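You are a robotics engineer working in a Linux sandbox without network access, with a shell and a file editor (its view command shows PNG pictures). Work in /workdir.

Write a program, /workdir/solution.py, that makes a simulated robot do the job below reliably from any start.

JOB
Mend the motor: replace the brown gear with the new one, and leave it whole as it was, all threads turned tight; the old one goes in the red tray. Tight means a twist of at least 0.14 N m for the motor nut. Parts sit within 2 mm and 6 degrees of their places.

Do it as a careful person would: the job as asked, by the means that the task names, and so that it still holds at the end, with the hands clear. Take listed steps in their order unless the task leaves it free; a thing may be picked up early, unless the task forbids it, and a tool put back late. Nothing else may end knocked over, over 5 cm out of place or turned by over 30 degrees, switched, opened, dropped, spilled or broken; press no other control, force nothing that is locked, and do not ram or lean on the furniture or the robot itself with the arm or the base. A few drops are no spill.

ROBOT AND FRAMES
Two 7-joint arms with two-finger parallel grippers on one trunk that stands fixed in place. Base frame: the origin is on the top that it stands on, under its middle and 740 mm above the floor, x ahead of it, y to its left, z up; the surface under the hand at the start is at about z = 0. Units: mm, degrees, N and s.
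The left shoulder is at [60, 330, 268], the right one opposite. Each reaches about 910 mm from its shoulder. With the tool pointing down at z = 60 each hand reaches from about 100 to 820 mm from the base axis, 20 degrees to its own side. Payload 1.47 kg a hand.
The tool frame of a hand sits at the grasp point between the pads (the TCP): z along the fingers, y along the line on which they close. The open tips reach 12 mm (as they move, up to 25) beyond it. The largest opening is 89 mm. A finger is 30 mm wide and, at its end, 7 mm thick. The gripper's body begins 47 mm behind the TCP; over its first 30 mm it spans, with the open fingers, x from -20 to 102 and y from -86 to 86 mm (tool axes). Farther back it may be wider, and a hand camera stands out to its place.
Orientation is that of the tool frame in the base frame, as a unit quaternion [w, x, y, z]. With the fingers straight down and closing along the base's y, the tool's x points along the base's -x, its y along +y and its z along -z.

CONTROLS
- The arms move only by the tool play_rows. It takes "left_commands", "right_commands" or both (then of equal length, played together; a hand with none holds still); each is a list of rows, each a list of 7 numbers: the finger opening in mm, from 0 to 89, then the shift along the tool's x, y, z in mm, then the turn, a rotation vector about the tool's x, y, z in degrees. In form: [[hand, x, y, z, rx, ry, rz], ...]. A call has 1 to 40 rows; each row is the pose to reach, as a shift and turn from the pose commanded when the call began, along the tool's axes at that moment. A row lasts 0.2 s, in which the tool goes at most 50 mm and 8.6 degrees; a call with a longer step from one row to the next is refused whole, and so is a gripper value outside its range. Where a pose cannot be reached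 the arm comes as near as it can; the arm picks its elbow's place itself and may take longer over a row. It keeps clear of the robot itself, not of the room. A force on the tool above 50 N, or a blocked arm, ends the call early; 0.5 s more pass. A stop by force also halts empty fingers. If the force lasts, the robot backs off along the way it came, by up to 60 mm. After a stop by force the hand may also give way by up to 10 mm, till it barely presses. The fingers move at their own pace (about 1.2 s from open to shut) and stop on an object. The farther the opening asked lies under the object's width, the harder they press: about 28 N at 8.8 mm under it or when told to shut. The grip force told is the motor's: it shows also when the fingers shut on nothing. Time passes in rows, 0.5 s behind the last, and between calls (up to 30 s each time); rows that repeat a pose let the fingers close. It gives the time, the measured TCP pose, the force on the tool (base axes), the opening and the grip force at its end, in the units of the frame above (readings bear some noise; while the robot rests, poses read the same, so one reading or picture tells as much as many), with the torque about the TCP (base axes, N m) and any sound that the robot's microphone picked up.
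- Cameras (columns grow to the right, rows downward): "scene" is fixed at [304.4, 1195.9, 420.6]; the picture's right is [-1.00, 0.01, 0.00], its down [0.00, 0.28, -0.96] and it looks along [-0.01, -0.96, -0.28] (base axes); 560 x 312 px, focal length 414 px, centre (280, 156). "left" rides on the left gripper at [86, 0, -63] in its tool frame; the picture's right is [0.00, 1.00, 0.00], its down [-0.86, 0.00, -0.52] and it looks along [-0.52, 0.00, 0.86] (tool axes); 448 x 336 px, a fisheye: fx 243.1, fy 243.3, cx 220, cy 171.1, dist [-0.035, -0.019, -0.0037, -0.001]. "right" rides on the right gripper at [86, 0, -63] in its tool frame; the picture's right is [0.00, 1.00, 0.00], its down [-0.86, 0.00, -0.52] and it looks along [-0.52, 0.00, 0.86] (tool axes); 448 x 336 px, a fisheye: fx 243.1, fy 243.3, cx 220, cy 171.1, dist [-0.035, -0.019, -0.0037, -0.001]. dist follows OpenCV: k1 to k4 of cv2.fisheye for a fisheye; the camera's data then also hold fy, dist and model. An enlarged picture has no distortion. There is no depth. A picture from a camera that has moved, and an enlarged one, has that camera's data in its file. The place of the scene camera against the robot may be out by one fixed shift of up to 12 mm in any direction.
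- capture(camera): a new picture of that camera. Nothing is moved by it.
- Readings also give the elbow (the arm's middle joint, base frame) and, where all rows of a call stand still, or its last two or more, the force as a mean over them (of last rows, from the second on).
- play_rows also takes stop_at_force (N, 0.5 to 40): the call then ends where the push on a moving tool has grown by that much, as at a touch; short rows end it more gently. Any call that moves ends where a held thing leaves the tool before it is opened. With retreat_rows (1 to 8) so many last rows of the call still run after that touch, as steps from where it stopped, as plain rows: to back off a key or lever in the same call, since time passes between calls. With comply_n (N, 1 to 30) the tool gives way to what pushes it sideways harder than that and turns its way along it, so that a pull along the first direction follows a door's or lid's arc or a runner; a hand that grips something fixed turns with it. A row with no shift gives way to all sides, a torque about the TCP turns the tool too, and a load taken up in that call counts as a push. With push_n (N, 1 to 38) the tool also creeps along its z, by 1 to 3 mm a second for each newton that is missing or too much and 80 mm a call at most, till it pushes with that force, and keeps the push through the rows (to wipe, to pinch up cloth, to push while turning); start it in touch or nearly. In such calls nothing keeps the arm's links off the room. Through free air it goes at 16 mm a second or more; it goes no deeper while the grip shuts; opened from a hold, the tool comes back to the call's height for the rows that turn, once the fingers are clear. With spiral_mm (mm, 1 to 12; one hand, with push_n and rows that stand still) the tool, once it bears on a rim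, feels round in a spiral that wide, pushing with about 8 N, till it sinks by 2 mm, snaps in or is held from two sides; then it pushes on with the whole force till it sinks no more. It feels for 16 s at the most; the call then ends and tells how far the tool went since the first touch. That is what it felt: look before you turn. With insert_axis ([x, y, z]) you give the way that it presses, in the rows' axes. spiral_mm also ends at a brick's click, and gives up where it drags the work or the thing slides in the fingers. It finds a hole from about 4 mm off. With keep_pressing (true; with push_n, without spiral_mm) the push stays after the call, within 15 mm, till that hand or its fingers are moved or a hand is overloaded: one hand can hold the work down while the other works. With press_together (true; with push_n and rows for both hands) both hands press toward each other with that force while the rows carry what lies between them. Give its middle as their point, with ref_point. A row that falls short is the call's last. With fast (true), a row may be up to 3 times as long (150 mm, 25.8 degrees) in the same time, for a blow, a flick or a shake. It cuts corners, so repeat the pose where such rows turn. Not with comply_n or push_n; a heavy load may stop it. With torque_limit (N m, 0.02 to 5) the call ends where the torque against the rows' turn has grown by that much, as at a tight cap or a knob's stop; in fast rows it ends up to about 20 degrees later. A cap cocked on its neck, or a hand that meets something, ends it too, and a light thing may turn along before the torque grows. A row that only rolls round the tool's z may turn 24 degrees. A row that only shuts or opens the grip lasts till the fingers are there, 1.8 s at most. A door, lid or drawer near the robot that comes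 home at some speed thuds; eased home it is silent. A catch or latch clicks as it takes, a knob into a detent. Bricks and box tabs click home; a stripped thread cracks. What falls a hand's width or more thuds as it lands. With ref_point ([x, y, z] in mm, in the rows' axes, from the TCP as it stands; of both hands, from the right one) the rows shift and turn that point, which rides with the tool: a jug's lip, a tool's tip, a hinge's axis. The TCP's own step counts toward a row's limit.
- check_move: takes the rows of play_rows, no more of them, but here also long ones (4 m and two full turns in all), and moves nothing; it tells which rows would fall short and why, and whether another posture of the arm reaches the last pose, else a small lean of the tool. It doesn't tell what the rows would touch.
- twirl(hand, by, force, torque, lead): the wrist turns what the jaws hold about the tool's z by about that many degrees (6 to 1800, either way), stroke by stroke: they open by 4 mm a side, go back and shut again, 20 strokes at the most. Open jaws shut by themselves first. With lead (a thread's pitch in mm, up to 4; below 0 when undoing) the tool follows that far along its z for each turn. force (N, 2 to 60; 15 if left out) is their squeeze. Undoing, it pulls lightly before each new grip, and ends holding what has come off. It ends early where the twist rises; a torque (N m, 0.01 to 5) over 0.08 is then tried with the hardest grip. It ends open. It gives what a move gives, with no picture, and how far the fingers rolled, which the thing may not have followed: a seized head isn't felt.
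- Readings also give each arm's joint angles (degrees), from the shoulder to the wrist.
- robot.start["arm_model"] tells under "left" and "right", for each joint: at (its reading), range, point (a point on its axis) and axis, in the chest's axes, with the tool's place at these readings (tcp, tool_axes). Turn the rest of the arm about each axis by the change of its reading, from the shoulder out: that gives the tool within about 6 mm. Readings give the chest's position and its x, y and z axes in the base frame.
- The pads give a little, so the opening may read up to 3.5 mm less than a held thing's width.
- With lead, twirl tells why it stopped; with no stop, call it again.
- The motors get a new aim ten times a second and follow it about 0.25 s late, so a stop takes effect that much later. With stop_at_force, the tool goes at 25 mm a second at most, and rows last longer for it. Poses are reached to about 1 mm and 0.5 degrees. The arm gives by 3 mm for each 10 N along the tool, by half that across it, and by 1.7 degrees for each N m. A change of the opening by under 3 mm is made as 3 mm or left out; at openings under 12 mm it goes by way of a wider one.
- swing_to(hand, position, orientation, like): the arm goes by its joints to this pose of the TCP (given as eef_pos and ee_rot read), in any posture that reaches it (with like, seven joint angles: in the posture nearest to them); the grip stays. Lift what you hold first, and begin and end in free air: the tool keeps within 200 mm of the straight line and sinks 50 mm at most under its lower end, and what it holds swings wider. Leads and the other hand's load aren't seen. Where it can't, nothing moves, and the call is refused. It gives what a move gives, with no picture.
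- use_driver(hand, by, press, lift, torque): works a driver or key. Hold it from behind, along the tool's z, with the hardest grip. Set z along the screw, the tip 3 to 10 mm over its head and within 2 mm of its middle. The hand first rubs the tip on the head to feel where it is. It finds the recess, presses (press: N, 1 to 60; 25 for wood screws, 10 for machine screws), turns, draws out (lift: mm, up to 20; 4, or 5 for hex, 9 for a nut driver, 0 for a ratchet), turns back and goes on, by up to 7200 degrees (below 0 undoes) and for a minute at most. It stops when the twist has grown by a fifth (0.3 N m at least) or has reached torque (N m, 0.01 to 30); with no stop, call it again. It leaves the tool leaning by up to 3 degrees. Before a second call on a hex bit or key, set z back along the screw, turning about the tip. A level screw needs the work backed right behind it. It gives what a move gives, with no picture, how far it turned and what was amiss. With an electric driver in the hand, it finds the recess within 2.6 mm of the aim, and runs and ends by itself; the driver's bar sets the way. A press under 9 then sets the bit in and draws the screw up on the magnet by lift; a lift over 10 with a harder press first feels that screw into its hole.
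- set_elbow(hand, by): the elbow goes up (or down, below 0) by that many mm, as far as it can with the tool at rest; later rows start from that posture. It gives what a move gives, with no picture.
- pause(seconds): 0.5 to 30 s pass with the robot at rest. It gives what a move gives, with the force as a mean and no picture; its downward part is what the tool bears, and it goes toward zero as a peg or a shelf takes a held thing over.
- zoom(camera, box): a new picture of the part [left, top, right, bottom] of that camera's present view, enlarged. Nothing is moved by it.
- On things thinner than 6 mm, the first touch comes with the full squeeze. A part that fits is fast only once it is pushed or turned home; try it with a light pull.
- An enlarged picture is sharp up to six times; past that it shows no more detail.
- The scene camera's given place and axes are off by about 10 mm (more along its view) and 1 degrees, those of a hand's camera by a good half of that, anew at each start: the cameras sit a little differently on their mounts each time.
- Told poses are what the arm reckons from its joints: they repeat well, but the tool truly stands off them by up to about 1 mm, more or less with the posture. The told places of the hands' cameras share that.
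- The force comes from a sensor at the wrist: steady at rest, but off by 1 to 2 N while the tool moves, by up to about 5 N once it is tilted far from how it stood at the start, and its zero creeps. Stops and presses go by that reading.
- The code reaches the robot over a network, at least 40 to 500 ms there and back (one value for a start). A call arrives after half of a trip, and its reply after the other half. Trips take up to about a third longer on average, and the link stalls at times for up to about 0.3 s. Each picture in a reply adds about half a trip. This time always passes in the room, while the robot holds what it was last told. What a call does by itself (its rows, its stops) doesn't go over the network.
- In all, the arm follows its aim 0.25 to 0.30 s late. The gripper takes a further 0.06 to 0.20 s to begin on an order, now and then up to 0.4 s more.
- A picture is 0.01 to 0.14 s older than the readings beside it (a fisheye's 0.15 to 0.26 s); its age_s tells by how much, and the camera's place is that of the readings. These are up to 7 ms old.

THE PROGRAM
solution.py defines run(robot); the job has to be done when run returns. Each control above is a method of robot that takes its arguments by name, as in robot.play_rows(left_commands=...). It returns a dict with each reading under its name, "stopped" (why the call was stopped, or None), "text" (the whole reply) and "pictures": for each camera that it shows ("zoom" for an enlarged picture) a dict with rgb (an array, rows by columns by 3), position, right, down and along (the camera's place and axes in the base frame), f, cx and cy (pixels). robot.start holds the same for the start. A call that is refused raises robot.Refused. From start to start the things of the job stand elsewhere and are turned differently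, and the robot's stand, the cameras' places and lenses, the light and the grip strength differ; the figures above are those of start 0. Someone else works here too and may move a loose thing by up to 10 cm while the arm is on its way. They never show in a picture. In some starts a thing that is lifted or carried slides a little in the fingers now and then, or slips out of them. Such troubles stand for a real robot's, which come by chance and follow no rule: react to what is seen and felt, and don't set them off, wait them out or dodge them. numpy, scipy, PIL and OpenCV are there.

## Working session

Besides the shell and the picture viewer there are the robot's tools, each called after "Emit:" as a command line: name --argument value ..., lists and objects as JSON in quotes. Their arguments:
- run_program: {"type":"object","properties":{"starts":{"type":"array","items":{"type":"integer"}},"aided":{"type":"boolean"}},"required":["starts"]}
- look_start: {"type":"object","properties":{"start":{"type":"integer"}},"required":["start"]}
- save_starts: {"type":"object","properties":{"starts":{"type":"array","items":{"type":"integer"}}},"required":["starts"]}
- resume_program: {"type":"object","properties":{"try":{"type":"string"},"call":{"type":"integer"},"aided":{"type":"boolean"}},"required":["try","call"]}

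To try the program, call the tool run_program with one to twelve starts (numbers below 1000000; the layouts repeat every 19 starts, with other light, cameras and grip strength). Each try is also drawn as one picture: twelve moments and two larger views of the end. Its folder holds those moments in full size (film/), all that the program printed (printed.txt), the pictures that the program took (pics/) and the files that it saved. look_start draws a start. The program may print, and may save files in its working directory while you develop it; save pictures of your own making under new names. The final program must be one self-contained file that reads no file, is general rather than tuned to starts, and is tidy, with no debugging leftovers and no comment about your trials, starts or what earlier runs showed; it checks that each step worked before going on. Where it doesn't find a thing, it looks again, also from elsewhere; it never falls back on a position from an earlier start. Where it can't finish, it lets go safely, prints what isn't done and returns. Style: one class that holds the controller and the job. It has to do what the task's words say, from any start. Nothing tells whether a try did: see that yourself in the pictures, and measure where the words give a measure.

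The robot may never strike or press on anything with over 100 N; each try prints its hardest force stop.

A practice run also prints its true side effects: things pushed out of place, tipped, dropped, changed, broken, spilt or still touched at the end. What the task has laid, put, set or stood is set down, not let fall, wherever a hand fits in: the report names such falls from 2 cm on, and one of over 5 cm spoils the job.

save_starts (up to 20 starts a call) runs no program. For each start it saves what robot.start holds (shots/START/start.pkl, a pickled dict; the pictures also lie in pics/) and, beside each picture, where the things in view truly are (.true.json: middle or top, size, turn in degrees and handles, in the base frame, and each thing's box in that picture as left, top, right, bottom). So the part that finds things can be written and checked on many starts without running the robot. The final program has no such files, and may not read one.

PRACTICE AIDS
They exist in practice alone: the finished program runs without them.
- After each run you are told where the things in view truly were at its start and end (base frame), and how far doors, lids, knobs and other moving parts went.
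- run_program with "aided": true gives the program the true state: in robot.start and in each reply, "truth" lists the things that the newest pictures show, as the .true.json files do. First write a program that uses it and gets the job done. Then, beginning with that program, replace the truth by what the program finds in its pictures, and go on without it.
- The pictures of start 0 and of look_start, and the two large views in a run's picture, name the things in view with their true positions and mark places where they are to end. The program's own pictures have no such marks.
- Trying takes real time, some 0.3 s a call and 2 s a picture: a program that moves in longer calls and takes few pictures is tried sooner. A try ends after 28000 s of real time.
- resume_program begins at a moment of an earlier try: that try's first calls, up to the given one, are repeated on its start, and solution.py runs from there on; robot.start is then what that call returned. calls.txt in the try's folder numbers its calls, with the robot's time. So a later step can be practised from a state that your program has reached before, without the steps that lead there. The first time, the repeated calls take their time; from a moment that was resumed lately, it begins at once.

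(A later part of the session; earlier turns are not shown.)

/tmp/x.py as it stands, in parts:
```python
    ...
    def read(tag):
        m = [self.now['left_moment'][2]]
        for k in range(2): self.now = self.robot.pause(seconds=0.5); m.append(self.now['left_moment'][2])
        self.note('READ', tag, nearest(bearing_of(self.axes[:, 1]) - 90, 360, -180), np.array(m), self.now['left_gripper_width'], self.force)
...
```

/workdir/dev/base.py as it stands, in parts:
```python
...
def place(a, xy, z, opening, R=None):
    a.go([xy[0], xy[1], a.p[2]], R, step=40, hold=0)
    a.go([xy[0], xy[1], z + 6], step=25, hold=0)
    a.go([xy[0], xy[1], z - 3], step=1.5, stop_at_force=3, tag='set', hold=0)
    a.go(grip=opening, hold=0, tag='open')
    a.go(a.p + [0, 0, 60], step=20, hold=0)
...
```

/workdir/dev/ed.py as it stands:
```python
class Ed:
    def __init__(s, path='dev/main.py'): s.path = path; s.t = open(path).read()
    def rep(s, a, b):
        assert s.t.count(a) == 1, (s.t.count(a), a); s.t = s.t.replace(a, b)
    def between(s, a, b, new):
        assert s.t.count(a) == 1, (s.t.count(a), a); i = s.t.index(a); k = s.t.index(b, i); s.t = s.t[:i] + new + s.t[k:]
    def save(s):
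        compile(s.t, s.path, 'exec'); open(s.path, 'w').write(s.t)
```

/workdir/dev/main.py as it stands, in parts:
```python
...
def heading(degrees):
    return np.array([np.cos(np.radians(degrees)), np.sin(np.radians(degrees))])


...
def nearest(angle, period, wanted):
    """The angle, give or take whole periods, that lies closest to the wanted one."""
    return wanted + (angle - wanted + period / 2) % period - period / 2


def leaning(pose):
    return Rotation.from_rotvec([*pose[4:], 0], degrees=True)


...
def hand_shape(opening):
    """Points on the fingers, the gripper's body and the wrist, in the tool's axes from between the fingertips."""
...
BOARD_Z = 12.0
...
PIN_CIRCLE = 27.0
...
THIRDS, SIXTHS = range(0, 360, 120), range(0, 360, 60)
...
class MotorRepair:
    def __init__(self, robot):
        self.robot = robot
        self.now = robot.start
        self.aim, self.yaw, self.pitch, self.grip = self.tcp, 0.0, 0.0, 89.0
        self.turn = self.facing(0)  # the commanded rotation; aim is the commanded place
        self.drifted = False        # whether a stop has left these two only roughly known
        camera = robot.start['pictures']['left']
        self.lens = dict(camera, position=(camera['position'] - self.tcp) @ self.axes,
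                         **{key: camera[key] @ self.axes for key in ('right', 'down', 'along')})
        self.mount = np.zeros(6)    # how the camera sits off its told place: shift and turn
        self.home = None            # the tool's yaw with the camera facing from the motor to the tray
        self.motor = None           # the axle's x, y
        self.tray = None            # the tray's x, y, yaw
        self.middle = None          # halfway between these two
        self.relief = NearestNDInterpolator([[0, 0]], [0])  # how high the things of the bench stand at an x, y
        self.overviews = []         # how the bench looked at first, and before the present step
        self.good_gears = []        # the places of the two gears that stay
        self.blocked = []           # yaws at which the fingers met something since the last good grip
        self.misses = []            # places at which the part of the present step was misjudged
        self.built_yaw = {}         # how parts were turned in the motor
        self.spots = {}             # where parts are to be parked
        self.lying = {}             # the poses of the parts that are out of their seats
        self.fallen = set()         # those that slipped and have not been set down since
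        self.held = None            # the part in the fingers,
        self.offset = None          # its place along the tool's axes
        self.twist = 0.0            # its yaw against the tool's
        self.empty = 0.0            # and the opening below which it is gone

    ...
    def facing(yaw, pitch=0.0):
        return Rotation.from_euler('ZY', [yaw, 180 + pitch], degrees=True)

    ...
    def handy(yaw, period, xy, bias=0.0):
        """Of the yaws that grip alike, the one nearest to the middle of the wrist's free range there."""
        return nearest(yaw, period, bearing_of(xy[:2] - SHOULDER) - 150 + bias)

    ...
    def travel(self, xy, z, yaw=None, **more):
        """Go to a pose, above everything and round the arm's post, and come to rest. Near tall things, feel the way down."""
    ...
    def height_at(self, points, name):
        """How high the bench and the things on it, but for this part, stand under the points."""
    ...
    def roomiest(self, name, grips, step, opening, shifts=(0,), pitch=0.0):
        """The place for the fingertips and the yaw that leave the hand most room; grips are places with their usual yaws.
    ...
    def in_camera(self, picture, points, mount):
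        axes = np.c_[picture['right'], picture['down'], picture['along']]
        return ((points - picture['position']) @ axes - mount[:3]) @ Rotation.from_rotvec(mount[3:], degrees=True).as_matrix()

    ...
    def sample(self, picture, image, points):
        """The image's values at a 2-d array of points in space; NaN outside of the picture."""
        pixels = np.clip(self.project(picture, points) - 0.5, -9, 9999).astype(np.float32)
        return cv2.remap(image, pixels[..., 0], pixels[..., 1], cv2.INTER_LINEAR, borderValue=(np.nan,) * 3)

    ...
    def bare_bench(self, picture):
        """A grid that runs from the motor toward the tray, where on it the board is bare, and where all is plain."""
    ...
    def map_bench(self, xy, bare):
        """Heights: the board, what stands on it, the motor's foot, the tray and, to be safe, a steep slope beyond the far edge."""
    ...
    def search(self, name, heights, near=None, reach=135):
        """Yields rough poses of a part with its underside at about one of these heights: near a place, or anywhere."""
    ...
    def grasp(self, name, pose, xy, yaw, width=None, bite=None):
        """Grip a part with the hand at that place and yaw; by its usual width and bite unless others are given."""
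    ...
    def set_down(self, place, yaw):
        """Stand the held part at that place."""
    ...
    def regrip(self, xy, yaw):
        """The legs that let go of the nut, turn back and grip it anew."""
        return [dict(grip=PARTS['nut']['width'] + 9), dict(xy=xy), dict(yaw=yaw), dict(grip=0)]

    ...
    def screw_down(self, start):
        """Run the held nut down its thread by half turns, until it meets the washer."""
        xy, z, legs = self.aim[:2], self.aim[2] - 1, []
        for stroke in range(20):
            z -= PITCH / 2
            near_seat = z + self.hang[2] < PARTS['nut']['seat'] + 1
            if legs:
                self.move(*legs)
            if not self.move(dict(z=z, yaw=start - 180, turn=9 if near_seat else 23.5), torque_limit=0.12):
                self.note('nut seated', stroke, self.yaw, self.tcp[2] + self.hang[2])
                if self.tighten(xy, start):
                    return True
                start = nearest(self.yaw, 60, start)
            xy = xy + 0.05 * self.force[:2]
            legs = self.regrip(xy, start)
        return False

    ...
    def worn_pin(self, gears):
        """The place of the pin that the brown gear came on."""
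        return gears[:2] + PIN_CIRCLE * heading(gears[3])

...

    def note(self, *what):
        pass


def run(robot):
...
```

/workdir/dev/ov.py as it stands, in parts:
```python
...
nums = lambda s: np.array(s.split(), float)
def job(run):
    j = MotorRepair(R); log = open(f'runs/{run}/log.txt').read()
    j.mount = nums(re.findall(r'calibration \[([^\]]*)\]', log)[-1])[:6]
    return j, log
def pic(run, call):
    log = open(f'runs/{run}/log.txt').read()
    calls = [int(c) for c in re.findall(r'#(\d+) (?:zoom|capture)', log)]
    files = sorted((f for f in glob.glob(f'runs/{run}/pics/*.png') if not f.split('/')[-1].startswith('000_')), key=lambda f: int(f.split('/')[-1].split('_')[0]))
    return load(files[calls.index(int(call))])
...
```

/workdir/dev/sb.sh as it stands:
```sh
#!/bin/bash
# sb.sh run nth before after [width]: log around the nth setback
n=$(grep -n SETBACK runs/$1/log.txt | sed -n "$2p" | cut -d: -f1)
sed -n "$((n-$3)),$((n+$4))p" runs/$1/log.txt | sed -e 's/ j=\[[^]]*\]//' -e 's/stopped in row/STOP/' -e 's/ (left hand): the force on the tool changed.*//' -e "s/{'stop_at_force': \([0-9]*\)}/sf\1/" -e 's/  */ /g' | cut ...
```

```bash
cd /workdir; python3 - <<'E'
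import sys; sys.path.insert(0,'dev')
from ed import Ed
e=Ed()
e.between('''        """Lift the upturned retainer by an eye.''','''        to_eye =''','''        """Lift the upturned retainer by an eye. The right hand takes another eye, rolls it over and hands it back.

        That takes a grip along an arm, with the camera outward; any other only serves to bring it into the open.
        """
        self.lying['retainer'], arms = pose, pose[3] + np.array(THIRDS)
        eyes = pose[:3] + leaning(pose).apply([[*(PIN_CIRCLE * heading(a)), 0] for a in arms])
        grips = [(eye, self.handy(a + 180 + askew, 360, eye)) for askew in (0, 18, -18) for eye, a in zip(eyes, arms)]
        xy, yaw = self.roomiest('retainer', grips, 180, 28)
        self.grasp('retainer', pose, xy, yaw, width=16, bite=xy[2] - pose[2] - 3)
        if abs(nearest(self.twist, 120, 60) - 60) > 1:
            self.set_down(self.spots['retainer'] + [0, 0, 11], self.home)
            raise RuntimeError('the upturned retainer had to be moved into the open')
''')
e.save()
E
sed -n 1,25p dev/ov.py | cut -c1-200
cat > dev/t7.py <<'E'
import sys; sys.path.insert(0, 'dev')
from ov import *
run='039_start1'
j, log = job(run)
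call, motor, tray, home = re.findall(r'#(\d+) capture[^\n]*\n    survey \[([^\]]*)\] \[([^\]]*)\] (\S+)', log)[0]
j.motor, j.tray, j.home = nums(motor), nums(tray), float(home); j.middle = (j.motor + j.tray[:2]) / 2
p = pic(run, call); xy, bare, plain = j.bare_bench(p); j.map_bench(xy, bare); j.lying = {}; j.blocked = []
for pose in ([330.6,184.9,23.2,-128.6,0,0],[333.1,183,23.4,-125.3,0,0]):
  pose=np.array(pose); j.blocked=[]
  arms = pose[3] + np.array(THIRDS)
  eyes = pose[:3] + np.array([[*(PIN_CIRCLE * heading(a)), 0] for a in arms])
  grips = [(eye, j.handy(a + 180 + askew, 360, eye)) for askew in (0, 18, -18) for eye, a in zip(eyes, arms)]
  for k in range(5):
    xy, yaw = j.roomiest('retainer', grips, 180, 28); print(xy.round(), round(yaw)); j.blocked.append(yaw)
  for eye,u in grips:
    for t in (0,180):
        yaw=j.handy(u+t,360,eye,-25); pts=eye+j.facing(yaw).apply(hand_shape(28)); ex=np.maximum(j.height_at(pts,'retainer')-pts[:,2],0)
        print('  ',eye[:2].round(),round(yaw),abs(yaw-j.handy(0,1,eye,-25))<166,ex[:30].sum().round(),ex[30:50].sum().round(),ex[50:].sum().round(),end=' |')
    print()
E
python3 dev/t7.py
```

```text
"""overlay: python3 dev/ov.py out run:call:name:loose[:x,y,z,yaw] ...   (guess and mount are read from the log)"""
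import sys, re, glob, pickle; sys.path.insert(0, 'dev')
from main import *
from vis import load
from PIL import Image
np.set_printoptions(precision=2, suppress=True, linewidth=200)
class R: start = pickle.load(open('shots/0/start.pkl', 'rb'))
nums = lambda s: np.array(s.split(), float)
def job(run):
    j = MotorRepair(R); log = open(f'runs/{run}/log.txt').read()
    j.mount = nums(re.findall(r'calibration \[([^\]]*)\]', log)[-1])[:6]
    return j, log
def pic(run, call):
    log = open(f'runs/{run}/log.txt').read()
    calls = [int(c) for c in re.findall(r'#(\d+) (?:zoom|capture)', log)]
    files = sorted((f for f in glob.glob(f'runs/{run}/pics/*.png') if not f.split('/')[-1].startswith('000_')), key=lambda f: int(f.split('/')[-1].split('_')[0]))
    return load(files[calls.index(int(call))])
def fits(run):
    j, log = job(run)
    for call, rest in re.findall(r'#(\d+) zoom[^\n]*\n((?:    [^\n]*\n)*)', log):
        for name, loose, share, pose, d in re.findall(r'fit ([a-z ]+) loose=(\d) share=(\S+) \[([^\]]*)\] \[([^\]]*)\]', rest):
            yield int(call), name, int(loose), float(share), nums(pose), nums(pose) - nums(d)
def draw(j, p, name, pose, scale=1.5, tone=False):
    im = p['rgb'] if not tone else np.dstack([np.clip(128 + 400 * j.tone(p, PARTS[name]['tone']), 0, 255).astype(np.uint8)] * 3)
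    im = cv2.resize(np.ascontiguousarray(im), None, fx=scale, fy=scale, interpolation=cv2.INTER_CUBIC)
[321. 210.  23.] -69
[314. 164.  23.] -111
[357. 181.  23.] -351
[321. 210.  23.] -69
[314. 164.  23.] -111
   [314. 164.] -309 True 79.0 127.0 0.0 |   [314. 164.] -129 True 79.0 59.0 0.0 |
   [357. 181.] -189 True 0.0 916.0 0.0 |   [357. 181.] -369 False 0.0 26.0 0.0 |
   [321. 210.] -69 True 22.0 68.0 0.0 |   [321. 210.] -249 True 22.0 144.0 0.0 |
   [314. 164.] -291 True 22.0 355.0 0.0 |   [314. 164.] -111 True 22.0 68.0 0.0 |
   [357. 181.] -171 True 0.0 832.0 0.0 |   [357. 181.] -351 True 0.0 90.0 0.0 |
   [321. 210.] -51 True 28.0 77.0 0.0 |   [321. 210.] -231 True 28.0 51.0 0.0 |
   [314. 164.] -327 True 73.0 87.0 0.0 |   [314. 164.] -147 True 73.0 176.0 0.0 |
   [357. 181.] -207 True 0.0 954.0 0.0 |   [357. 181.] -27 False 0.0 68.0 0.0 |
   [321. 210.] -87 True 17.0 68.0 0.0 |   [321. 210.] -267 True 17.0 177.0 0.0 |
[322. 208.  23.] -227
[360. 181.  23.] -365
[317. 161.  23.] -125
[322. 208.  23.] -83
[322. 208.  23.] -227
   [317. 161.] -305 True 13.0 258.0 0.0 |   [317. 161.] -125 True 13.0 83.0 0.0 |
   [360. 181.] -185 True 0.0 988.0 0.0 |   [360. 181.] -365 True 0.0 50.0 0.0 |
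   [322. 208.] -65 True 23.0 67.0 0.0 |   [322. 208.] -245 True 23.0 143.0 0.0 |
   [317. 161.] -287 True 10.0 475.0 0.0 |   [317. 161.] -107 True 10.0 89.0 0.0 |
   [360. 181.] -167 True 0.0 867.0 0.0 |   [360. 181.] -347 True 0.0 122.0 0.0 |
   [322. 208.] -47 True 21.0 76.0 0.0 |   [322. 208.] -227 True 21.0 17.0 0.0 |
   [317. 161.] -323 True 13.0 109.0 0.0 |   [317. 161.] -143 True 13.0 211.0 0.0 |
   [360. 181.] -203 True 0.0 1024.0 0.0 |   [360. 181.] -23 False 0.0 59.0 0.0 |
   [322. 208.] -83 True 18.0 67.0 0.0 |   [322. 208.] -263 True 18.0 209.0 0.0 |
```

```bash
cd /workdir; cat dev/main.py dev/hook.py dev/flip2.py > solution.py; python3 -c "compile(open('solution.py').read(),'s','exec')"
```

```text
(no output)
```

Emit:
run_program --starts '[1,0]' --aided true

```text
start 1: the program ran to its end; ended at 1549 s after 1004 calls; force stops 0; side effects: hm shell on the floor; picture: runs/040_start1/film.png
truly, at the start (base frame, mm): gear middle [416.0, 426.0, 26.0], turned -135.0 degrees; motor shell middle [227.0, 190.0, 83.0], turned -135.0 degrees; red axle washer middle [227.0, 190.0, 124.0], turned -135.0 degrees; motor nut middle [227.0, 190.0, 134.0], turned -135.0 degrees; red tray top [504.0, 479.0, 16.0], turned -135.0 degrees; hub motor leaflet middle [441.0, 59.0, 133.0], turned -134.0 degrees; red tray middle [504.0, 479.0, 24.0], turned -135.0 degrees; motor core middle [227.0, 190.0, 74.0], turned -135.0 degrees; motor parts board middle [373.0, 291.0, 10.0], turned -135.0 degrees
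truly, at the end (base frame, mm): gear middle [416.0, 426.0, 26.0], turned -135.0 degrees; gear middle [220.0, 164.0, 81.0], turned -135.0 degrees; gear middle [253.0, 197.0, 81.0], turned -135.0 degrees; blue gear retainer middle [222.0, 195.0, 94.0], turned -135.0 degrees; axle bearing middle [227.0, 190.0, 105.0], turned -135.0 degrees; motor shell middle [43.0, 1141.0, -696.0], turned -107.0 degrees; red axle washer middle [446.0, 317.0, 15.0], turned -133.0 degrees; motor nut middle [368.0, 298.0, 20.0], turned 17.0 degrees; brown gear middle [208.0, 208.0, 81.0], turned -136.0 degrees; red tray top [504.0, 479.0, 16.0], turned -135.0 degrees; motor parts board middle [373.0, 291.0, 10.0], turned -135.0 degrees; red tray middle [504.0, 479.0, 24.0], turned -135.0 degrees; motor core middle [227.0, 190.0, 74.0], turned -135.0 degrees
Setback: the shell slipped out of the fingers
Setback: the shell was not found
Setback: the shell was not found
Setback: the shell was not found
Setback: the shell was not found
Setback: the shell was not found
Setback: the shell was not found
Setback: the shell was not found
Setback: the shell was not found
Setback: the shell was not found
Not done: take off shell, take off bearing, take off retainer, find brown gear, take off brown gear, put on new gear, put on retainer, put on bearing, put on shell, put on washer, put on nut, check on brown gear

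start 0: the program ran to its end; ended at 508 s after 223 calls; force stops 0; side effects: none; picture: runs/040_start0/film.png
truly, at the start (base frame, mm): gear middle [416.0, 496.0, 26.0], turned -135.0 degrees; motor shell middle [227.0, 261.0, 83.0], turned -135.0 degrees; red axle washer middle [227.0, 261.0, 124.0], turned -135.0 degrees; motor nut middle [227.0, 261.0, 134.0], turned -135.0 degrees; red tray top [504.0, 549.0, 16.0], turned -135.0 degrees; hub motor leaflet middle [363.0, 42.0, 133.0], turned -134.0 degrees; red tray middle [504.0, 549.0, 24.0], turned -135.0 degrees; motor parts board middle [373.0, 362.0, 10.0], turned -135.0 degrees; motor core middle [227.0, 261.0, 74.0], turned -135.0 degrees
truly, at the end (base frame, mm): gear middle [416.0, 496.0, 26.0], turned -135.0 degrees; gear middle [220.0, 235.0, 81.0], turned -135.0 degrees; gear middle [253.0, 268.0, 81.0], turned -135.0 degrees; blue gear retainer middle [360.0, 309.0, 19.0], turned 21.0 degrees; axle bearing middle [413.0, 350.0, 16.0], turned -135.0 degrees; motor shell middle [264.0, 536.0, 39.0], turned -134.0 degrees; red axle washer middle [445.0, 384.0, 15.0], turned -134.0 degrees; motor nut middle [368.0, 367.0, 20.0], turned 16.0 degrees; brown gear middle [209.0, 279.0, 81.0], turned -135.0 degrees; red tray top [504.0, 549.0, 16.0], turned -135.0 degrees; motor core middle [227.0, 261.0, 74.0], turned -135.0 degrees; motor parts board middle [373.0, 362.0, 10.0], turned -135.0 degrees; hub motor leaflet middle [363.0, 42.0, 133.0], turned -134.0 degrees; red tray middle [504.0, 549.0, 24.0], turned -135.0 degrees; red plug middle [665.0, 302.0, 6.0], turned 45.0 degrees
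Setback: the retainer could not be gripped
Setback: the upturned retainer had to be moved into the open
Setback: the upturned retainer had to be moved into the open
Setback: the upturned retainer had to be moved into the open
Setback: the upturned retainer had to be moved into the open
Setback: the upturned retainer had to be moved into the open
Setback: the upturned retainer had to be moved into the open
Setback: the upturned retainer had to be moved into the open
Setback: the upturned retainer had to be moved into the open
Setback: the upturned retainer had to be moved into the open
Not done: take off retainer, find brown gear, take off brown gear, put on new gear, put on retainer, put on bearing, put on shell, put on washer, put on nut, check on brown gear
```

```bash
cd /workdir; n=$(grep -n FLIPPED runs/040_start0/log.txt | cut -d: -f1); sed -n "$n,\$p" runs/040_start0/log.txt | grep "stop_at_force': 5\|SETBACK\|loose=1" | sed -e 's/ F=.* w=/ w=/' -e 's/ j=.*//' -e 's/  */ /g' | cut -c1-100 | sed -n 4,20p; echo; bash dev/sb.sh 040_start1 1 8 8 190
```

```text
 fit retainer loose=1 share=0.54 [333.16 255.91 24.32 -5.33 0.46 -0.92] [ 0.09 -0.44 -0.63 0.03 -0.3
#146 t=341.1 play {'stop_at_force': 5} p=[360.2, 253.1, 47.0] y=-23.3 w=26.9
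 SETBACK the upturned retainer had to be moved into the open
 fit retainer loose=1 share=0.66 [ 363.02 302.44 23.85 -127.45 0.52 -0.04] [ -1.31 2.78 0.85 -11.6 0
#155 t=363.5 play {'stop_at_force': 5} p=[346.6, 280.6, 45.5] y=-127.3 w=29.0
 SETBACK the upturned retainer had to be moved into the open
 fit retainer loose=1 share=0.64 [ 362.38 300.96 23.69 -129.38 0.42 -0.24] [-1.77 1.74 0.69 4.48 0.4
#164 t=382.6 play {'stop_at_force': 5} p=[345.1, 279.7, 44.8] y=-129.4 w=29.0
 SETBACK the upturned retainer had to be moved into the open
 fit retainer loose=1 share=0.65 [ 363.17 302.35 23.65 -128.4 0.41 -0.29] [-0.9 3.41 0.65 5.46 0.41 
#173 t=401.6 play {'stop_at_force': 5} p=[345.7, 281.1, 45.5] y=-128.3 w=28.7
 SETBACK the upturned retainer had to be moved into the open
 fit retainer loose=1 share=0.65 [ 362.87 300.64 23.94 -129.56 0.45 -0.27] [-1.44 1.17 0.94 4.29 0.4
#182 t=420.6 play {'stop_at_force': 5} p=[345.0, 279.4, 45.7] y=-129.7 w=29.0
 SETBACK the upturned retainer had to be moved into the open
 fit retainer loose=1 share=0.63 [ 362.5 301.58 23.33 -127.09 0.5 -0.12] [-2. 2.71 0.33 6.77 0.5 -0.
#191 t=439.8 play {'stop_at_force': 5} p=[346.2, 280.0, 45.7] y=-127.0 w=29.0

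 fit shell loose=0 share=1.00 [ 226.22 190.33 44. -135.06 0. 0. ] [ 0.14 -0.11 0. -1.42 0. 0. ]
#70 t=175.3 play p=[225.9, 190.6, 181.8] y=-118.8 F=[0.0, 0.1, 0.4] Mz=0.0 w=54.1 
#71 t=178.4 play sf5 p=[226.2, 190.1, 129.5] y=-118.9 F=[0.4, 0.0, 0.5] Mz=-0.01 w=54.1 
#72 t=180.6 play p=[226.3, 190.1, 129.8] y=-118.9 F=[0.3, -0.1, 0.6] Mz=-0.01 w=42.9 
#73 t=183.6 play sf14 p=[225.8, 190.5, 185.7] y=-118.8 F=[0.3, 0.1, -4.4] Mz=-0.01 w=42.9 
#74 t=186.0 play p=[264.2, 353.8, 235.3] y=-118.8 F=[0.6, 0.4, 0.2] Mz=0.0 w=9.6 STOP 8 (left hand): the held thing left the tool; the commanded pose is now the measured one
#75 t=187.3 paus {'seconds': 0.5} p=[264.0, 353.9, 234.9] y=-118.8 F=[0.3, -0.1, 0.2] Mz=-0.01 w=0.0 
#76 t=188.9 play p=[264.0, 353.9, 234.8] y=-118.8 F=[0.3, 0.0, 0.2] Mz=0.0 w=51.8 heard: thud, thud
 SETBACK the shell slipped out of the fingers
#77 t=190.0 play p=[264.0, 353.9, 234.8] y=-118.8 F=[0.4, -0.1, 0.2] Mz=-0.01 w=51.8 
#78 t=191.0 swin {'position': [264.2, 353.8, 235.3]} p=[264.0, 353.9, 234.8] y=-118.8 F=[0.4, 0.0, 0.0] Mz=0.0 w=51.8 
#79 t=192.9 play p=[244.7, 272.1, 176.7] y=-118.8 F=[0.3, 0.1, 0.2] Mz=-0.01 w=51.8 
#80 zoom gear [253.0, 197.0, 81.0] y-135.0 t0; motor shell [43.0, 1141.0, -696.0] y-107.0 t145; brown gear [208.0, 208.0, 81.0] y-136.0 t0
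 fit shell loose=0 share=0.11 [ 240.68 269.87 12. -108.94 0. 0. ] [-4.43 -2.24 0. 26.3 0. 0. ]
 fit shell loose=1 share=0.12 [ 234.68 285.02 22.05 -113.2 8.25 6.45] [-10.43 12.9 10.05 22.04 8.25 6.45]
#81 t=194.8 play p=[245.5, 272.3, 240.3] y=-118.8 F=[0.5, 0.1, 0.2] Mz=-0.01 w=51.8 
#82 t=196.4 swin {'position': [217.507093413667, 243.165247671901, 340.0]} p=[217.8, 242.9, 340.3] y=-133.8 F=[0.2, 0.3, 0.1] Mz=-0.01 w=51.8 
```

```bash
cd /workdir; python3 - <<'E'
import sys; sys.path.insert(0,'dev')
from ed import Ed
e=Ed()
e.between('''        That takes a grip along an arm''','''        to_eye =''','''        That takes a grip along an arm with the camera outward, so any grip first brings it to its parking place.
        """
        self.lying['retainer'], spot, arms = pose, self.spots['retainer'], pose[3] + np.array(THIRDS)
        eyes = pose[:3] + leaning(pose).apply([[*(PIN_CIRCLE * heading(a)), 0] for a in arms])
        grips = [(eye, self.handy(a + 180 + askew, 360, eye)) for askew in (0, 18, -18) for eye, a in zip(eyes, arms)]
        parked = np.linalg.norm(pose[:2] - spot[:2]) < 18
        xy, yaw = self.roomiest('retainer', grips[:3], 360, 28) if parked else self.roomiest('retainer', grips, 180, 28)
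        self.grasp('retainer', pose, xy, yaw, width=16, bite=xy[2] - pose[2] - 3)
        if not parked:
            self.set_down(spot + [0, 0, 11], self.home)
            raise RuntimeError('the upturned retainer had to be moved into the open')
''')
e.save()
E
cat dev/main.py dev/hook.py dev/flip2.py > solution.py; python3 -c "compile(open('solution.py').read(),'s','exec')"
```

```text
(no output)
```

Emit:
run_program --starts '[0,20]' --aided true

```text
start 0: the program ran to its end; ended at 406 s after 174 calls; force stops 0; side effects: none; picture: runs/041_start0/film.png
truly, at the start (base frame, mm): gear middle [416.0, 496.0, 26.0], turned -135.0 degrees; motor shell middle [227.0, 261.0, 83.0], turned -135.0 degrees; red axle washer middle [227.0, 261.0, 124.0], turned -135.0 degrees; motor nut middle [227.0, 261.0, 134.0], turned -135.0 degrees; red tray top [504.0, 549.0, 16.0], turned -135.0 degrees; hub motor leaflet middle [363.0, 42.0, 133.0], turned -134.0 degrees; red tray middle [504.0, 549.0, 24.0], turned -135.0 degrees; motor parts board middle [373.0, 362.0, 10.0], turned -135.0 degrees; motor core middle [227.0, 261.0, 74.0], turned -135.0 degrees
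truly, at the end (base frame, mm): gear middle [416.0, 496.0, 26.0], turned -135.0 degrees; gear middle [220.0, 235.0, 81.0], turned -135.0 degrees; gear middle [253.0, 268.0, 81.0], turned -134.0 degrees; blue gear retainer middle [355.0, 298.0, 19.0], turned -84.0 degrees; axle bearing middle [412.0, 350.0, 16.0], turned -134.0 degrees; motor shell middle [264.0, 535.0, 39.0], turned -134.0 degrees; red axle washer middle [446.0, 386.0, 15.0], turned -135.0 degrees; motor nut middle [368.0, 367.0, 20.0], turned 16.0 degrees; brown gear middle [209.0, 279.0, 81.0], turned -135.0 degrees; red tray top [504.0, 549.0, 16.0], turned -135.0 degrees; motor core middle [227.0, 261.0, 74.0], turned -135.0 degrees; motor parts board middle [373.0, 362.0, 10.0], turned -135.0 degrees; hub motor leaflet middle [363.0, 42.0, 133.0], turned -134.0 degrees; red tray middle [504.0, 549.0, 24.0], turned -135.0 degrees; red plug middle [665.0, 302.0, 6.0], turned 45.0 degrees; red plug middle [695.0, 332.0, 6.0], turned 45.0 degrees
Setback: the retainer could not be gripped
Setback: the upturned retainer had to be moved into the open
Setback: the retainer had to be turned over
Not done: take off retainer, find brown gear, take off brown gear, put on new gear, put on retainer, put on bearing, put on shell, put on washer, put on nut, check on brown gear

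start 20: the program ran to its end; ended at 391 s after 181 calls; force stops 0; side effects: none; picture: runs/041_start20/film.png
truly, at the start (base frame, mm): gear middle [416.0, 426.0, 26.0], turned -135.0 degrees; motor shell middle [227.0, 190.0, 83.0], turned -135.0 degrees; red axle washer middle [227.0, 190.0, 124.0], turned -135.0 degrees; motor nut middle [227.0, 190.0, 134.0], turned -135.0 degrees; red tray top [504.0, 479.0, 16.0], turned -135.0 degrees; hub motor leaflet middle [441.0, 59.0, 133.0], turned -134.0 degrees; red tray middle [504.0, 479.0, 24.0], turned -135.0 degrees; motor core middle [227.0, 190.0, 74.0], turned -135.0 degrees; motor parts board middle [373.0, 291.0, 10.0], turned -135.0 degrees
truly, at the end (base frame, mm): gear middle [416.0, 426.0, 26.0], turned -135.0 degrees; gear middle [220.0, 164.0, 81.0], turned -135.0 degrees; gear middle [253.0, 197.0, 81.0], turned -135.0 degrees; blue gear retainer middle [357.0, 230.0, 19.0], turned -83.0 degrees; axle bearing middle [413.0, 280.0, 16.0], turned -134.0 degrees; motor shell middle [292.0, 483.0, 39.0], turned -134.0 degrees; red axle washer middle [446.0, 315.0, 15.0], turned -134.0 degrees; motor nut middle [369.0, 297.0, 20.0], turned 16.0 degrees; brown gear middle [208.0, 208.0, 81.0], turned -135.0 degrees; red tray top [504.0, 479.0, 16.0], turned -135.0 degrees; hub motor leaflet middle [441.0, 59.0, 133.0], turned -134.0 degrees; motor core middle [227.0, 190.0, 74.0], turned -135.0 degrees; motor parts board middle [373.0, 291.0, 10.0], turned -135.0 degrees; red tray middle [504.0, 479.0, 24.0], turned -135.0 degrees; red plug middle [665.0, 232.0, 6.0], turned 45.0 degrees; red plug middle [694.0, 262.0, 6.0], turned 45.0 degrees
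Setback: the retainer could not be gripped
Setback: the retainer could not be gripped
Setback: the upturned retainer had to be moved into the open
Setback: the retainer had to be turned over
Not done: take off retainer, find brown gear, take off brown gear, put on new gear, put on retainer, put on bearing, put on shell, put on washer, put on nut, check on brown gear
```

```bash
cd /workdir; for r in 041_start0 041_start20; do grep "RESULT" runs/$r/log.txt; grep -o "retainer \[[^;]*t[0-9]*" runs/$r/log.txt | tail -1; done
cat > dev/build.py <<'E'
import ast, re
t = open('dev/main.py').read()
t = re.sub(r'(?m)^ +self\.note\(.*\n', '', t)
def rep(a, b):
    global t
    assert t.count(a) == 1, a; t = t.replace(a, b)
rep('''
    def note(self, *what):
        pass
''', '')
rep('for stroke in range(20)', 'for _ in range(20)')
t, n = re.subn(r'value = (np\.nanmedian.*)\n +return value', r'return \1', t); assert n == 1
tree = ast.parse(t)
# unused locals, methods and attributes
for f in ast.walk(tree):
    if isinstance(f, ast.FunctionDef):
        stored = {n.id for n in ast.walk(f) if isinstance(n, ast.Name) and isinstance(n.ctx, ast.Store)} | {a.arg for a in f.args.args}
        loaded = {n.id for n in ast.walk(f) if isinstance(n, ast.Name) and isinstance(n.ctx, ast.Load)}
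        if stored - loaded - {'_'}: print('unused in', f.name, stored - loaded - {'_'})
        if len(re.findall(r'\b' + f.name + r'\b', t)) < 2 and f.name not in ('run', '__init__'): print('unused method', f.name)
for a in set(re.findall(r'self\.(\w+)', t)):
    if not any(isinstance(n, ast.Attribute) and n.attr == a and isinstance(n.ctx, ast.Load) for n in ast.walk(tree)): print('unread attribute', a)
for n in tree.body:
    if isinstance(n, ast.Assign):
        for x in ast.walk(n.targets[0]):
            if isinstance(x, ast.Name) and len(re.findall(r'\b' + x.id + r'\b', t)) < 2: print('unused constant', x.id)
assert 'note' not in t and 'truth' not in t and not re.search(r'\bopen\(', t)
open('solution.py', 'w').write(t)
print(len(t.split('\n')), 'lines; longest', max(map(len, t.split('\n'))), '; over 135:', sum(len(l) > 135 for l in t.split('\n')))
E
python3 dev/build.py; awk 'length>135{print FNR": "$0}' solution.py
```

```text
    SETBACK RESULT True
retainer [355.0, 298.0, 19.0] y-84.0 t0
    SETBACK RESULT True
retainer [357.0, 230.0, 19.0] y-83.0 t0
unused in in_camera {'self'}
unused in regrip {'self'}
unused in worn_pin {'self'}
1119 lines; longest 143 ; over 135: 5
394:         cells = [np.round(((eye + (p - eye) * (z - eye[2]) / (p[:, 2:] - eye[2]))[:, :2] - guess[:2]) / step).astype(int) for p, _ in outlines]
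488:         colour = np.log(np.nan_to_num(self.sample(picture, cv2.GaussianBlur(picture['rgb'].astype(np.float32), (0, 0), 0.8), grid)) + 10)
518:         for name, ground, z in [('shell', beside, 0), *((name, bare, BOARD_Z) for name in ('shell', 'retainer', 'bearing', 'washer', 'nut'))]:
617:             return np.concatenate([self.in_camera(p, top, x[:6]) - seen for p, seen in sightings] + [x[:6] * np.repeat([0.06, 0.5], 3)])
819:         outside = dict(xy=xy[:2] + 190 * heading(yaw), z=250) if pitch else dict(above, z=self.height_at(xy, name) + 2 * part['radius'] + 45)
```

```bash
cd /workdir; python3 - <<'E'
import sys; sys.path.insert(0,'dev')
from ed import Ed
e=Ed()
e.rep("    def in_camera(self, picture, points, mount):","    @staticmethod\n    def in_camera(picture, points, mount):")
e.rep("    def regrip(self, xy, yaw):","    @staticmethod\n    def regrip(xy, yaw):")
e.rep("    def worn_pin(self, gears):","    @staticmethod\n    def worn_pin(gears):")
e.rep('''        cells = [np.round(((eye + (p - eye) * (z - eye[2]) / (p[:, 2:] - eye[2]))[:, :2] - guess[:2]) / step).astype(int) for p, _ in outlines]
''','''        cells = [np.round(((eye + (p - eye) * (z - eye[2]) / (p[:, 2:] - eye[2]))[:, :2] - guess[:2]) / step).astype(int)
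                 for p, _ in outlines]
''')
e.rep('''        colour = np.log(np.nan_to_num(self.sample(picture, cv2.GaussianBlur(picture['rgb'].astype(np.float32), (0, 0), 0.8), grid)) + 10)
''','''        colour = self.sample(picture, cv2.GaussianBlur(picture['rgb'].astype(np.float32), (0, 0), 0.8), grid)
        colour = np.log(np.nan_to_num(colour) + 10)
''')
e.rep('''[('shell', beside, 0), *((name, bare, BOARD_Z) for name in ('shell', 'retainer', 'bearing', 'washer', 'nut'))]:''',
'''[('shell', beside, 0)] + [(name, bare, BOARD_Z) for name in by_size]:''')
e.rep('''        spots = {}
        for name, ground''','''        spots, by_size = {}, ('shell', 'retainer', 'bearing', 'washer', 'nut')
        for name, ground''')
e.rep('''            return np.concatenate([self.in_camera(p, top, x[:6]) - seen for p, seen in sightings] + [x[:6] * np.repeat([0.06, 0.5], 3)])
''','''            errors = [self.in_camera(picture, top, x[:6]) - seen for picture, seen in sightings]
            return np.concatenate(errors + [x[:6] * np.repeat([0.06, 0.5], 3)])
''')
e.between('''        above = dict(xy=xy[:2] + pitch / 6''','''        if not pitch or''','''        above = dict(xy=xy[:2] + pitch / 6 * heading(yaw), z=self.height_at(xy, name) + 2 * part['radius'] + 45)
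        outside = dict(xy=xy[:2] + 190 * heading(yaw), z=250) if pitch else above
        self.travel(outside['xy'], outside['z'], yaw, grip=2 * part['radius'] + 15)
''')
e.rep("""            except (RuntimeError, self.robot.Refused) as setback:""","""            except (RuntimeError, ValueError, self.robot.Refused) as setback:""")
e.save()
E
sed -n '/def grope/,/def tip_over/p' dev/main.py
```

```text
    def grope(self, name, xy, yaw, pitch=0.0):
        """Grip a small part however it stands, with the fingertips down on the bench. Tells whether it is held.

        A pitched hand comes and goes slantwise, and grips with the lower corners of its fingers.
        """
        part = PARTS[name]
        above = dict(xy=xy[:2] + pitch / 6 * heading(yaw), z=self.height_at(xy, name) + 2 * part['radius'] + 45)
        outside = dict(xy=xy[:2] + 190 * heading(yaw), z=250) if pitch else above
        self.travel(outside['xy'], outside['z'], yaw, grip=2 * part['radius'] + 15)
        if not pitch or self.move(dict(pitch=pitch), {}) and self.move(dict(above, step=5), stop_at_force=5):
            self.move(dict(z=10, step=5), stop_at_force=4)
            self.move(dict(z=self.tcp[2] + 26.3 - self.reach_of_tips(self.grip)))
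            self.move(dict(grip=0))
        if (part['height'] - 3 < self.now['left_gripper_width'] < 2 * part['radius'] + 5
                and self.move(dict(z=self.aim[2] + 20, step=4), stop_at_force=6)):
            self.held, self.offset, self.empty, self.blocked = name, np.array([0, 0, 26.0]), 2.0, []
        else:
            self.blocked.append(yaw)
            self.open_and_rise(2 * part['radius'])
        if pitch:
            self.move(dict(outside, step=25))
        return bool(self.held)

    def tip_over(self, name, xy, long):
```

```bash
cd /workdir; python3 - <<'E'
import sys; sys.path.insert(0,'dev')
from ed import Ed
e=Ed()
e.between('''        above = dict(xy=xy[:2] + pitch / 6''','''        outside = dict''','''        clearance = part['radius'] + 55 if pitch else 2 * part['radius'] + 45
        above = dict(xy=xy[:2] + pitch / 6 * heading(yaw), z=self.height_at(xy, name) + clearance)
''')
e.save()
E
python3 dev/build.py; cp dev/main.py dev/main_v7.py; cp solution.py dev/final_v1.py; md5sum solution.py
```

```text
1126 lines; longest 134 ; over 135: 0
0fbbc059231f72130a823b37fd20b6d5  solution.py
```

Emit:
run_program --starts '[300,301,302,303,304,305,306,307,308,309]' --aided false

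```text
start 300: the program ran to its end; ended at 647 s after 303 calls; force stops 0; side effects: none; picture: runs/042_start300/film.png
truly, at the start (base frame, mm): gear middle [451.0, 532.0, 26.0], turned -135.0 degrees; motor shell middle [262.0, 296.0, 83.0], turned -135.0 degrees; red axle washer middle [262.0, 296.0, 124.0], turned -135.0 degrees; motor nut middle [262.0, 296.0, 134.0], turned -135.0 degrees; red tray top [539.0, 585.0, 16.0], turned -135.0 degrees; hub motor leaflet middle [459.0, 140.0, 133.0], turned -135.0 degrees; motor parts board middle [409.0, 398.0, 10.0], turned -135.0 degrees; motor core middle [262.0, 296.0, 74.0], turned -135.0 degrees; red tray middle [539.0, 585.0, 24.0], turned -135.0 degrees
truly, at the end (base frame, mm): motor shell middle [263.0, 295.0, 83.0], turned -135.0 degrees; red axle washer middle [263.0, 296.0, 124.0], turned -135.0 degrees; motor nut middle [263.0, 296.0, 134.0], turned 59.0 degrees; brown gear middle [540.0, 585.0, 22.0], turned -135.0 degrees; red tray top [539.0, 585.0, 16.0], turned -135.0 degrees; red tray middle [539.0, 585.0, 24.0], turned -135.0 degrees; motor parts board middle [409.0, 397.0, 10.0], turned -135.0 degrees
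Setback: the retainer could not be gripped
Setback: the retainer could not be gripped
The motor is mended.

start 301: the program ran to its end; ended at 666 s after 305 calls; force stops 1, the hardest at 50 N; side effects: none; picture: runs/042_start301/film.png
truly, at the start (base frame, mm): gear middle [416.0, 426.0, 26.0], turned -135.0 degrees; motor shell middle [227.0, 190.0, 83.0], turned -135.0 degrees; red axle washer middle [227.0, 190.0, 124.0], turned -135.0 degrees; motor nut middle [227.0, 190.0, 134.0], turned -135.0 degrees; red tray top [504.0, 479.0, 16.0], turned -135.0 degrees; hub motor leaflet middle [438.0, 40.0, 133.0], turned -137.0 degrees; motor core middle [227.0, 190.0, 74.0], turned -135.0 degrees; motor parts board middle [373.0, 291.0, 10.0], turned -135.0 degrees; red tray middle [504.0, 479.0, 24.0], turned -135.0 degrees
truly, at the end (base frame, mm): motor shell middle [227.0, 190.0, 83.0], turned -134.0 degrees; red axle washer middle [227.0, 190.0, 124.0], turned -135.0 degrees; motor nut middle [227.0, 190.0, 134.0], turned 26.0 degrees; brown gear middle [507.0, 479.0, 22.0], turned -135.0 degrees; red tray top [504.0, 479.0, 16.0], turned -135.0 degrees; red tray middle [504.0, 479.0, 24.0], turned -135.0 degrees; motor parts board middle [374.0, 291.0, 10.0], turned -135.0 degrees
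Setback: the retainer could not be gripped
Setback: the retainer could not be gripped
The motor is mended.

start 302: the program ran to its end; ended at 661 s after 310 calls; force stops 0; side effects: none; picture: runs/042_start302/film.png
truly, at the start (base frame, mm): gear middle [416.0, 497.0, 26.0], turned -135.0 degrees; motor shell middle [227.0, 261.0, 83.0], turned -135.0 degrees; red axle washer middle [227.0, 261.0, 124.0], turned -135.0 degrees; motor nut middle [227.0, 261.0, 134.0], turned -135.0 degrees; red tray top [504.0, 550.0, 16.0], turned -135.0 degrees; motor parts board middle [373.0, 362.0, 10.0], turned -135.0 degrees; hub motor leaflet middle [458.0, 135.0, 133.0], turned -134.0 degrees; motor core middle [227.0, 261.0, 74.0], turned -135.0 degrees; red tray middle [504.0, 550.0, 24.0], turned -135.0 degrees; red plug middle [665.0, 303.0, 6.0], turned 45.0 degrees
truly, at the end (base frame, mm): motor shell middle [226.0, 262.0, 83.0], turned -135.0 degrees; red axle washer middle [227.0, 261.0, 124.0], turned -135.0 degrees; motor nut middle [227.0, 261.0, 134.0], turned 45.0 degrees; brown gear middle [505.0, 549.0, 22.0], turned -135.0 degrees; red tray top [504.0, 550.0, 16.0], turned -135.0 degrees; red tray middle [504.0, 550.0, 24.0], turned -135.0 degrees; motor parts board middle [373.0, 362.0, 10.0], turned -135.0 degrees
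Setback: the bearing could not be gripped
Setback: the bearing slipped out of the fingers
The motor is mended.

start 303: the program ran to its end; ended at 597 s after 298 calls; force stops 0; side effects: none; picture: runs/042_start303/film.png
truly, at the start (base frame, mm): gear middle [416.0, 426.0, 26.0], turned -135.0 degrees; motor shell middle [227.0, 190.0, 83.0], turned -135.0 degrees; red axle washer middle [227.0, 190.0, 124.0], turned -135.0 degrees; motor nut middle [227.0, 190.0, 134.0], turned -135.0 degrees; red tray top [504.0, 479.0, 16.0], turned -135.0 degrees; hub motor leaflet middle [441.0, 39.0, 133.0], turned -137.0 degrees; motor parts board middle [373.0, 291.0, 10.0], turned -135.0 degrees; red tray middle [504.0, 479.0, 24.0], turned -135.0 degrees; motor core middle [227.0, 190.0, 74.0], turned -135.0 degrees
truly, at the end (base frame, mm): motor shell middle [227.0, 190.0, 83.0], turned -135.0 degrees; red axle washer middle [227.0, 190.0, 124.0], turned -135.0 degrees; motor nut middle [227.0, 190.0, 134.0], turned 28.0 degrees; brown gear middle [505.0, 479.0, 22.0], turned -135.0 degrees; red tray top [504.0, 479.0, 16.0], turned -135.0 degrees; red tray middle [504.0, 479.0, 24.0], turned -135.0 degrees; motor parts board middle [373.0, 291.0, 10.0], turned -135.0 degrees
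Setback: the shell slipped out of the fingers
The motor is mended.

start 304: the program ran to its end; ended at 606 s after 285 calls; force stops 0; side effects: none; picture: runs/042_start304/film.png
truly, at the start (base frame, mm): gear middle [416.0, 497.0, 26.0], turned -135.0 degrees; motor shell middle [227.0, 261.0, 83.0], turned -135.0 degrees; red axle washer middle [227.0, 261.0, 124.0], turned -135.0 degrees; motor nut middle [227.0, 261.0, 134.0], turned -135.0 degrees; red tray top [504.0, 550.0, 16.0], turned -135.0 degrees; hub motor leaflet middle [363.0, 42.0, 133.0], turned -134.0 degrees; motor parts board middle [373.0, 362.0, 10.0], turned -135.0 degrees; red tray middle [504.0, 550.0, 24.0], turned -135.0 degrees; motor core middle [227.0, 261.0, 74.0], turned -135.0 degrees
truly, at the end (base frame, mm): motor shell middle [227.0, 261.0, 83.0], turned -135.0 degrees; red axle washer middle [227.0, 261.0, 124.0], turned -135.0 degrees; motor nut middle [227.0, 261.0, 134.0], turned 47.0 degrees; brown gear middle [505.0, 549.0, 22.0], turned -135.0 degrees; red tray top [504.0, 550.0, 16.0], turned -135.0 degrees; red tray middle [504.0, 550.0, 24.0], turned -135.0 degrees; motor parts board middle [373.0, 362.0, 10.0], turned -135.0 degrees; hub motor leaflet middle [363.0, 42.0, 133.0], turned -134.0 degrees
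The motor is mended.

start 305: the program ran to its end; ended at 590 s after 288 calls; force stops 0; side effects: none; picture: runs/042_start305/film.png
truly, at the start (base frame, mm): gear middle [416.0, 426.0, 26.0], turned -135.0 degrees; motor shell middle [227.0, 190.0, 83.0], turned -135.0 degrees; red axle washer middle [227.0, 190.0, 124.0], turned -135.0 degrees; motor nut middle [227.0, 190.0, 134.0], turned -135.0 degrees; red tray top [504.0, 479.0, 16.0], turned -135.0 degrees; hub motor leaflet middle [441.0, 59.0, 133.0], turned -134.0 degrees; red tray middle [504.0, 479.0, 24.0], turned -135.0 degrees; motor core middle [227.0, 190.0, 74.0], turned -135.0 degrees; motor parts board middle [373.0, 291.0, 10.0], turned -135.0 degrees
truly, at the end (base frame, mm): motor shell middle [227.0, 190.0, 83.0], turned -135.0 degrees; red axle washer middle [227.0, 190.0, 124.0], turned -135.0 degrees; motor nut middle [227.0, 190.0, 134.0], turned 29.0 degrees; brown gear middle [504.0, 478.0, 22.0], turned -135.0 degrees; red tray top [504.0, 479.0, 16.0], turned -135.0 degrees; red tray middle [504.0, 479.0, 24.0], turned -135.0 degrees; motor parts board middle [373.0, 291.0, 10.0], turned -135.0 degrees
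The motor is mended.

start 306: the program ran to its end; ended at 778 s after 847 calls; force stops 0; side effects: none; picture: runs/042_start306/film.png
truly, at the start (base frame, mm): gear middle [416.0, 426.0, 26.0], turned -135.0 degrees; motor shell middle [227.0, 190.0, 83.0], turned -135.0 degrees; red axle washer middle [227.0, 190.0, 124.0], turned -135.0 degrees; motor nut middle [227.0, 190.0, 134.0], turned -135.0 degrees; red tray top [504.0, 479.0, 16.0], turned -135.0 degrees; hub motor leaflet middle [435.0, 57.0, 133.0], turned -135.0 degrees; motor core middle [227.0, 190.0, 74.0], turned -135.0 degrees; red tray middle [504.0, 479.0, 24.0], turned -135.0 degrees; motor parts board middle [373.0, 291.0, 10.0], turned -135.0 degrees
truly, at the end (base frame, mm): gear middle [208.0, 209.0, 81.0], turned -135.0 degrees; gear middle [253.0, 197.0, 81.0], turned -134.0 degrees; blue gear retainer middle [222.0, 194.0, 94.0], turned -134.0 degrees; axle bearing middle [227.0, 189.0, 105.0], turned 161.0 degrees; motor shell middle [227.0, 190.0, 83.0], turned -135.0 degrees; red axle washer middle [161.0, 5.0, 3.0], turned 57.0 degrees; motor nut middle [370.0, 298.0, 20.0], turned 15.0 degrees; brown gear middle [505.0, 478.0, 22.0], turned -135.0 degrees; red tray top [504.0, 479.0, 16.0], turned -135.0 degrees; motor parts board middle [374.0, 291.0, 10.0], turned -135.0 degrees; red tray middle [504.0, 479.0, 24.0], turned -135.0 degrees; motor core middle [227.0, 190.0, 74.0], turned -135.0 degrees
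Setback: the bearing slipped out of the fingers
Setback: the bearing could not be gripped
Setback: the washer slipped out of the fingers
Setback: the washer was not found
Setback: the washer was not found
Setback: the washer was not found
Setback: the washer was not found
Setback: the washer was not found
Setback: the washer was not found
Setback: the washer was not found
Setback: the washer was not found
Setback: the washer was not found
Not done: put on washer, put on nut, check on brown gear

start 307: the program ran to its end; ended at 585 s after 286 calls; force stops 0; side effects: none; picture: runs/042_start307/film.png
truly, at the start (base frame, mm): gear middle [416.0, 426.0, 26.0], turned -135.0 degrees; motor shell middle [227.0, 190.0, 83.0], turned -135.0 degrees; red axle washer middle [227.0, 190.0, 124.0], turned -135.0 degrees; motor nut middle [227.0, 190.0, 134.0], turned -135.0 degrees; red tray top [504.0, 479.0, 16.0], turned -135.0 degrees; hub motor leaflet middle [446.0, 44.0, 133.0], turned -134.0 degrees; red tray middle [504.0, 479.0, 24.0], turned -135.0 degrees; motor core middle [227.0, 190.0, 74.0], turned -135.0 degrees; motor parts board middle [373.0, 291.0, 10.0], turned -135.0 degrees
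truly, at the end (base frame, mm): motor shell middle [228.0, 190.0, 83.0], turned -135.0 degrees; red axle washer middle [227.0, 190.0, 124.0], turned -135.0 degrees; motor nut middle [227.0, 190.0, 134.0], turned 28.0 degrees; brown gear middle [505.0, 479.0, 22.0], turned -135.0 degrees; red tray top [504.0, 479.0, 16.0], turned -135.0 degrees; red tray middle [504.0, 479.0, 24.0], turned -135.0 degrees; motor parts board middle [373.0, 291.0, 10.0], turned -135.0 degrees
The motor is mended.

start 308: the program ran to its end; ended at 633 s after 288 calls; force stops 0; side effects: none; picture: runs/042_start308/film.png
truly, at the start (base frame, mm): gear middle [451.0, 532.0, 26.0], turned -135.0 degrees; motor shell middle [262.0, 296.0, 83.0], turned -135.0 degrees; red axle washer middle [262.0, 296.0, 124.0], turned -135.0 degrees; motor nut middle [262.0, 296.0, 134.0], turned -135.0 degrees; red tray top [539.0, 585.0, 16.0], turned -135.0 degrees; hub motor leaflet middle [412.0, 98.0, 133.0], turned -135.0 degrees; motor parts board middle [409.0, 398.0, 10.0], turned -135.0 degrees; red tray middle [539.0, 585.0, 24.0], turned -135.0 degrees; motor core middle [262.0, 296.0, 74.0], turned -135.0 degrees
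truly, at the end (base frame, mm): motor shell middle [263.0, 295.0, 83.0], turned -135.0 degrees; red axle washer middle [263.0, 296.0, 124.0], turned -136.0 degrees; motor nut middle [263.0, 296.0, 134.0], turned 59.0 degrees; brown gear middle [540.0, 584.0, 22.0], turned -135.0 degrees; red tray top [540.0, 585.0, 16.0], turned -135.0 degrees; red tray middle [540.0, 585.0, 24.0], turned -135.0 degrees; motor parts board middle [409.0, 397.0, 10.0], turned -135.0 degrees
The motor is mended.

start 309: the program ran to its end; ended at 635 s after 327 calls; force stops 0; side effects: none; picture: runs/042_start309/film.png
truly, at the start (base frame, mm): gear middle [486.0, 426.0, 26.0], turned -135.0 degrees; motor shell middle [298.0, 190.0, 83.0], turned -135.0 degrees; red axle washer middle [298.0, 190.0, 124.0], turned -135.0 degrees; motor nut middle [298.0, 190.0, 134.0], turned -135.0 degrees; red tray top [575.0, 479.0, 16.0], turned -135.0 degrees; hub motor leaflet middle [501.0, 34.0, 133.0], turned -135.0 degrees; motor core middle [298.0, 190.0, 74.0], turned -135.0 degrees; motor parts board middle [444.0, 292.0, 10.0], turned -135.0 degrees; red tray middle [575.0, 479.0, 24.0], turned -135.0 degrees
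truly, at the end (base frame, mm): motor shell middle [297.0, 191.0, 83.0], turned -135.0 degrees; red axle washer middle [297.0, 191.0, 124.0], turned -135.0 degrees; motor nut middle [298.0, 190.0, 134.0], turned 39.0 degrees; brown gear middle [576.0, 479.0, 22.0], turned -135.0 degrees; red tray top [575.0, 479.0, 16.0], turned -135.0 degrees; red tray middle [575.0, 479.0, 24.0], turned -135.0 degrees; motor parts board middle [444.0, 292.0, 10.0], turned -135.0 degrees
Setback: the bearing slipped out of the fingers
Setback: the bearing slipped out of the fingers
Setback: the bearing has shifted in the fingers
The motor is mended.
```

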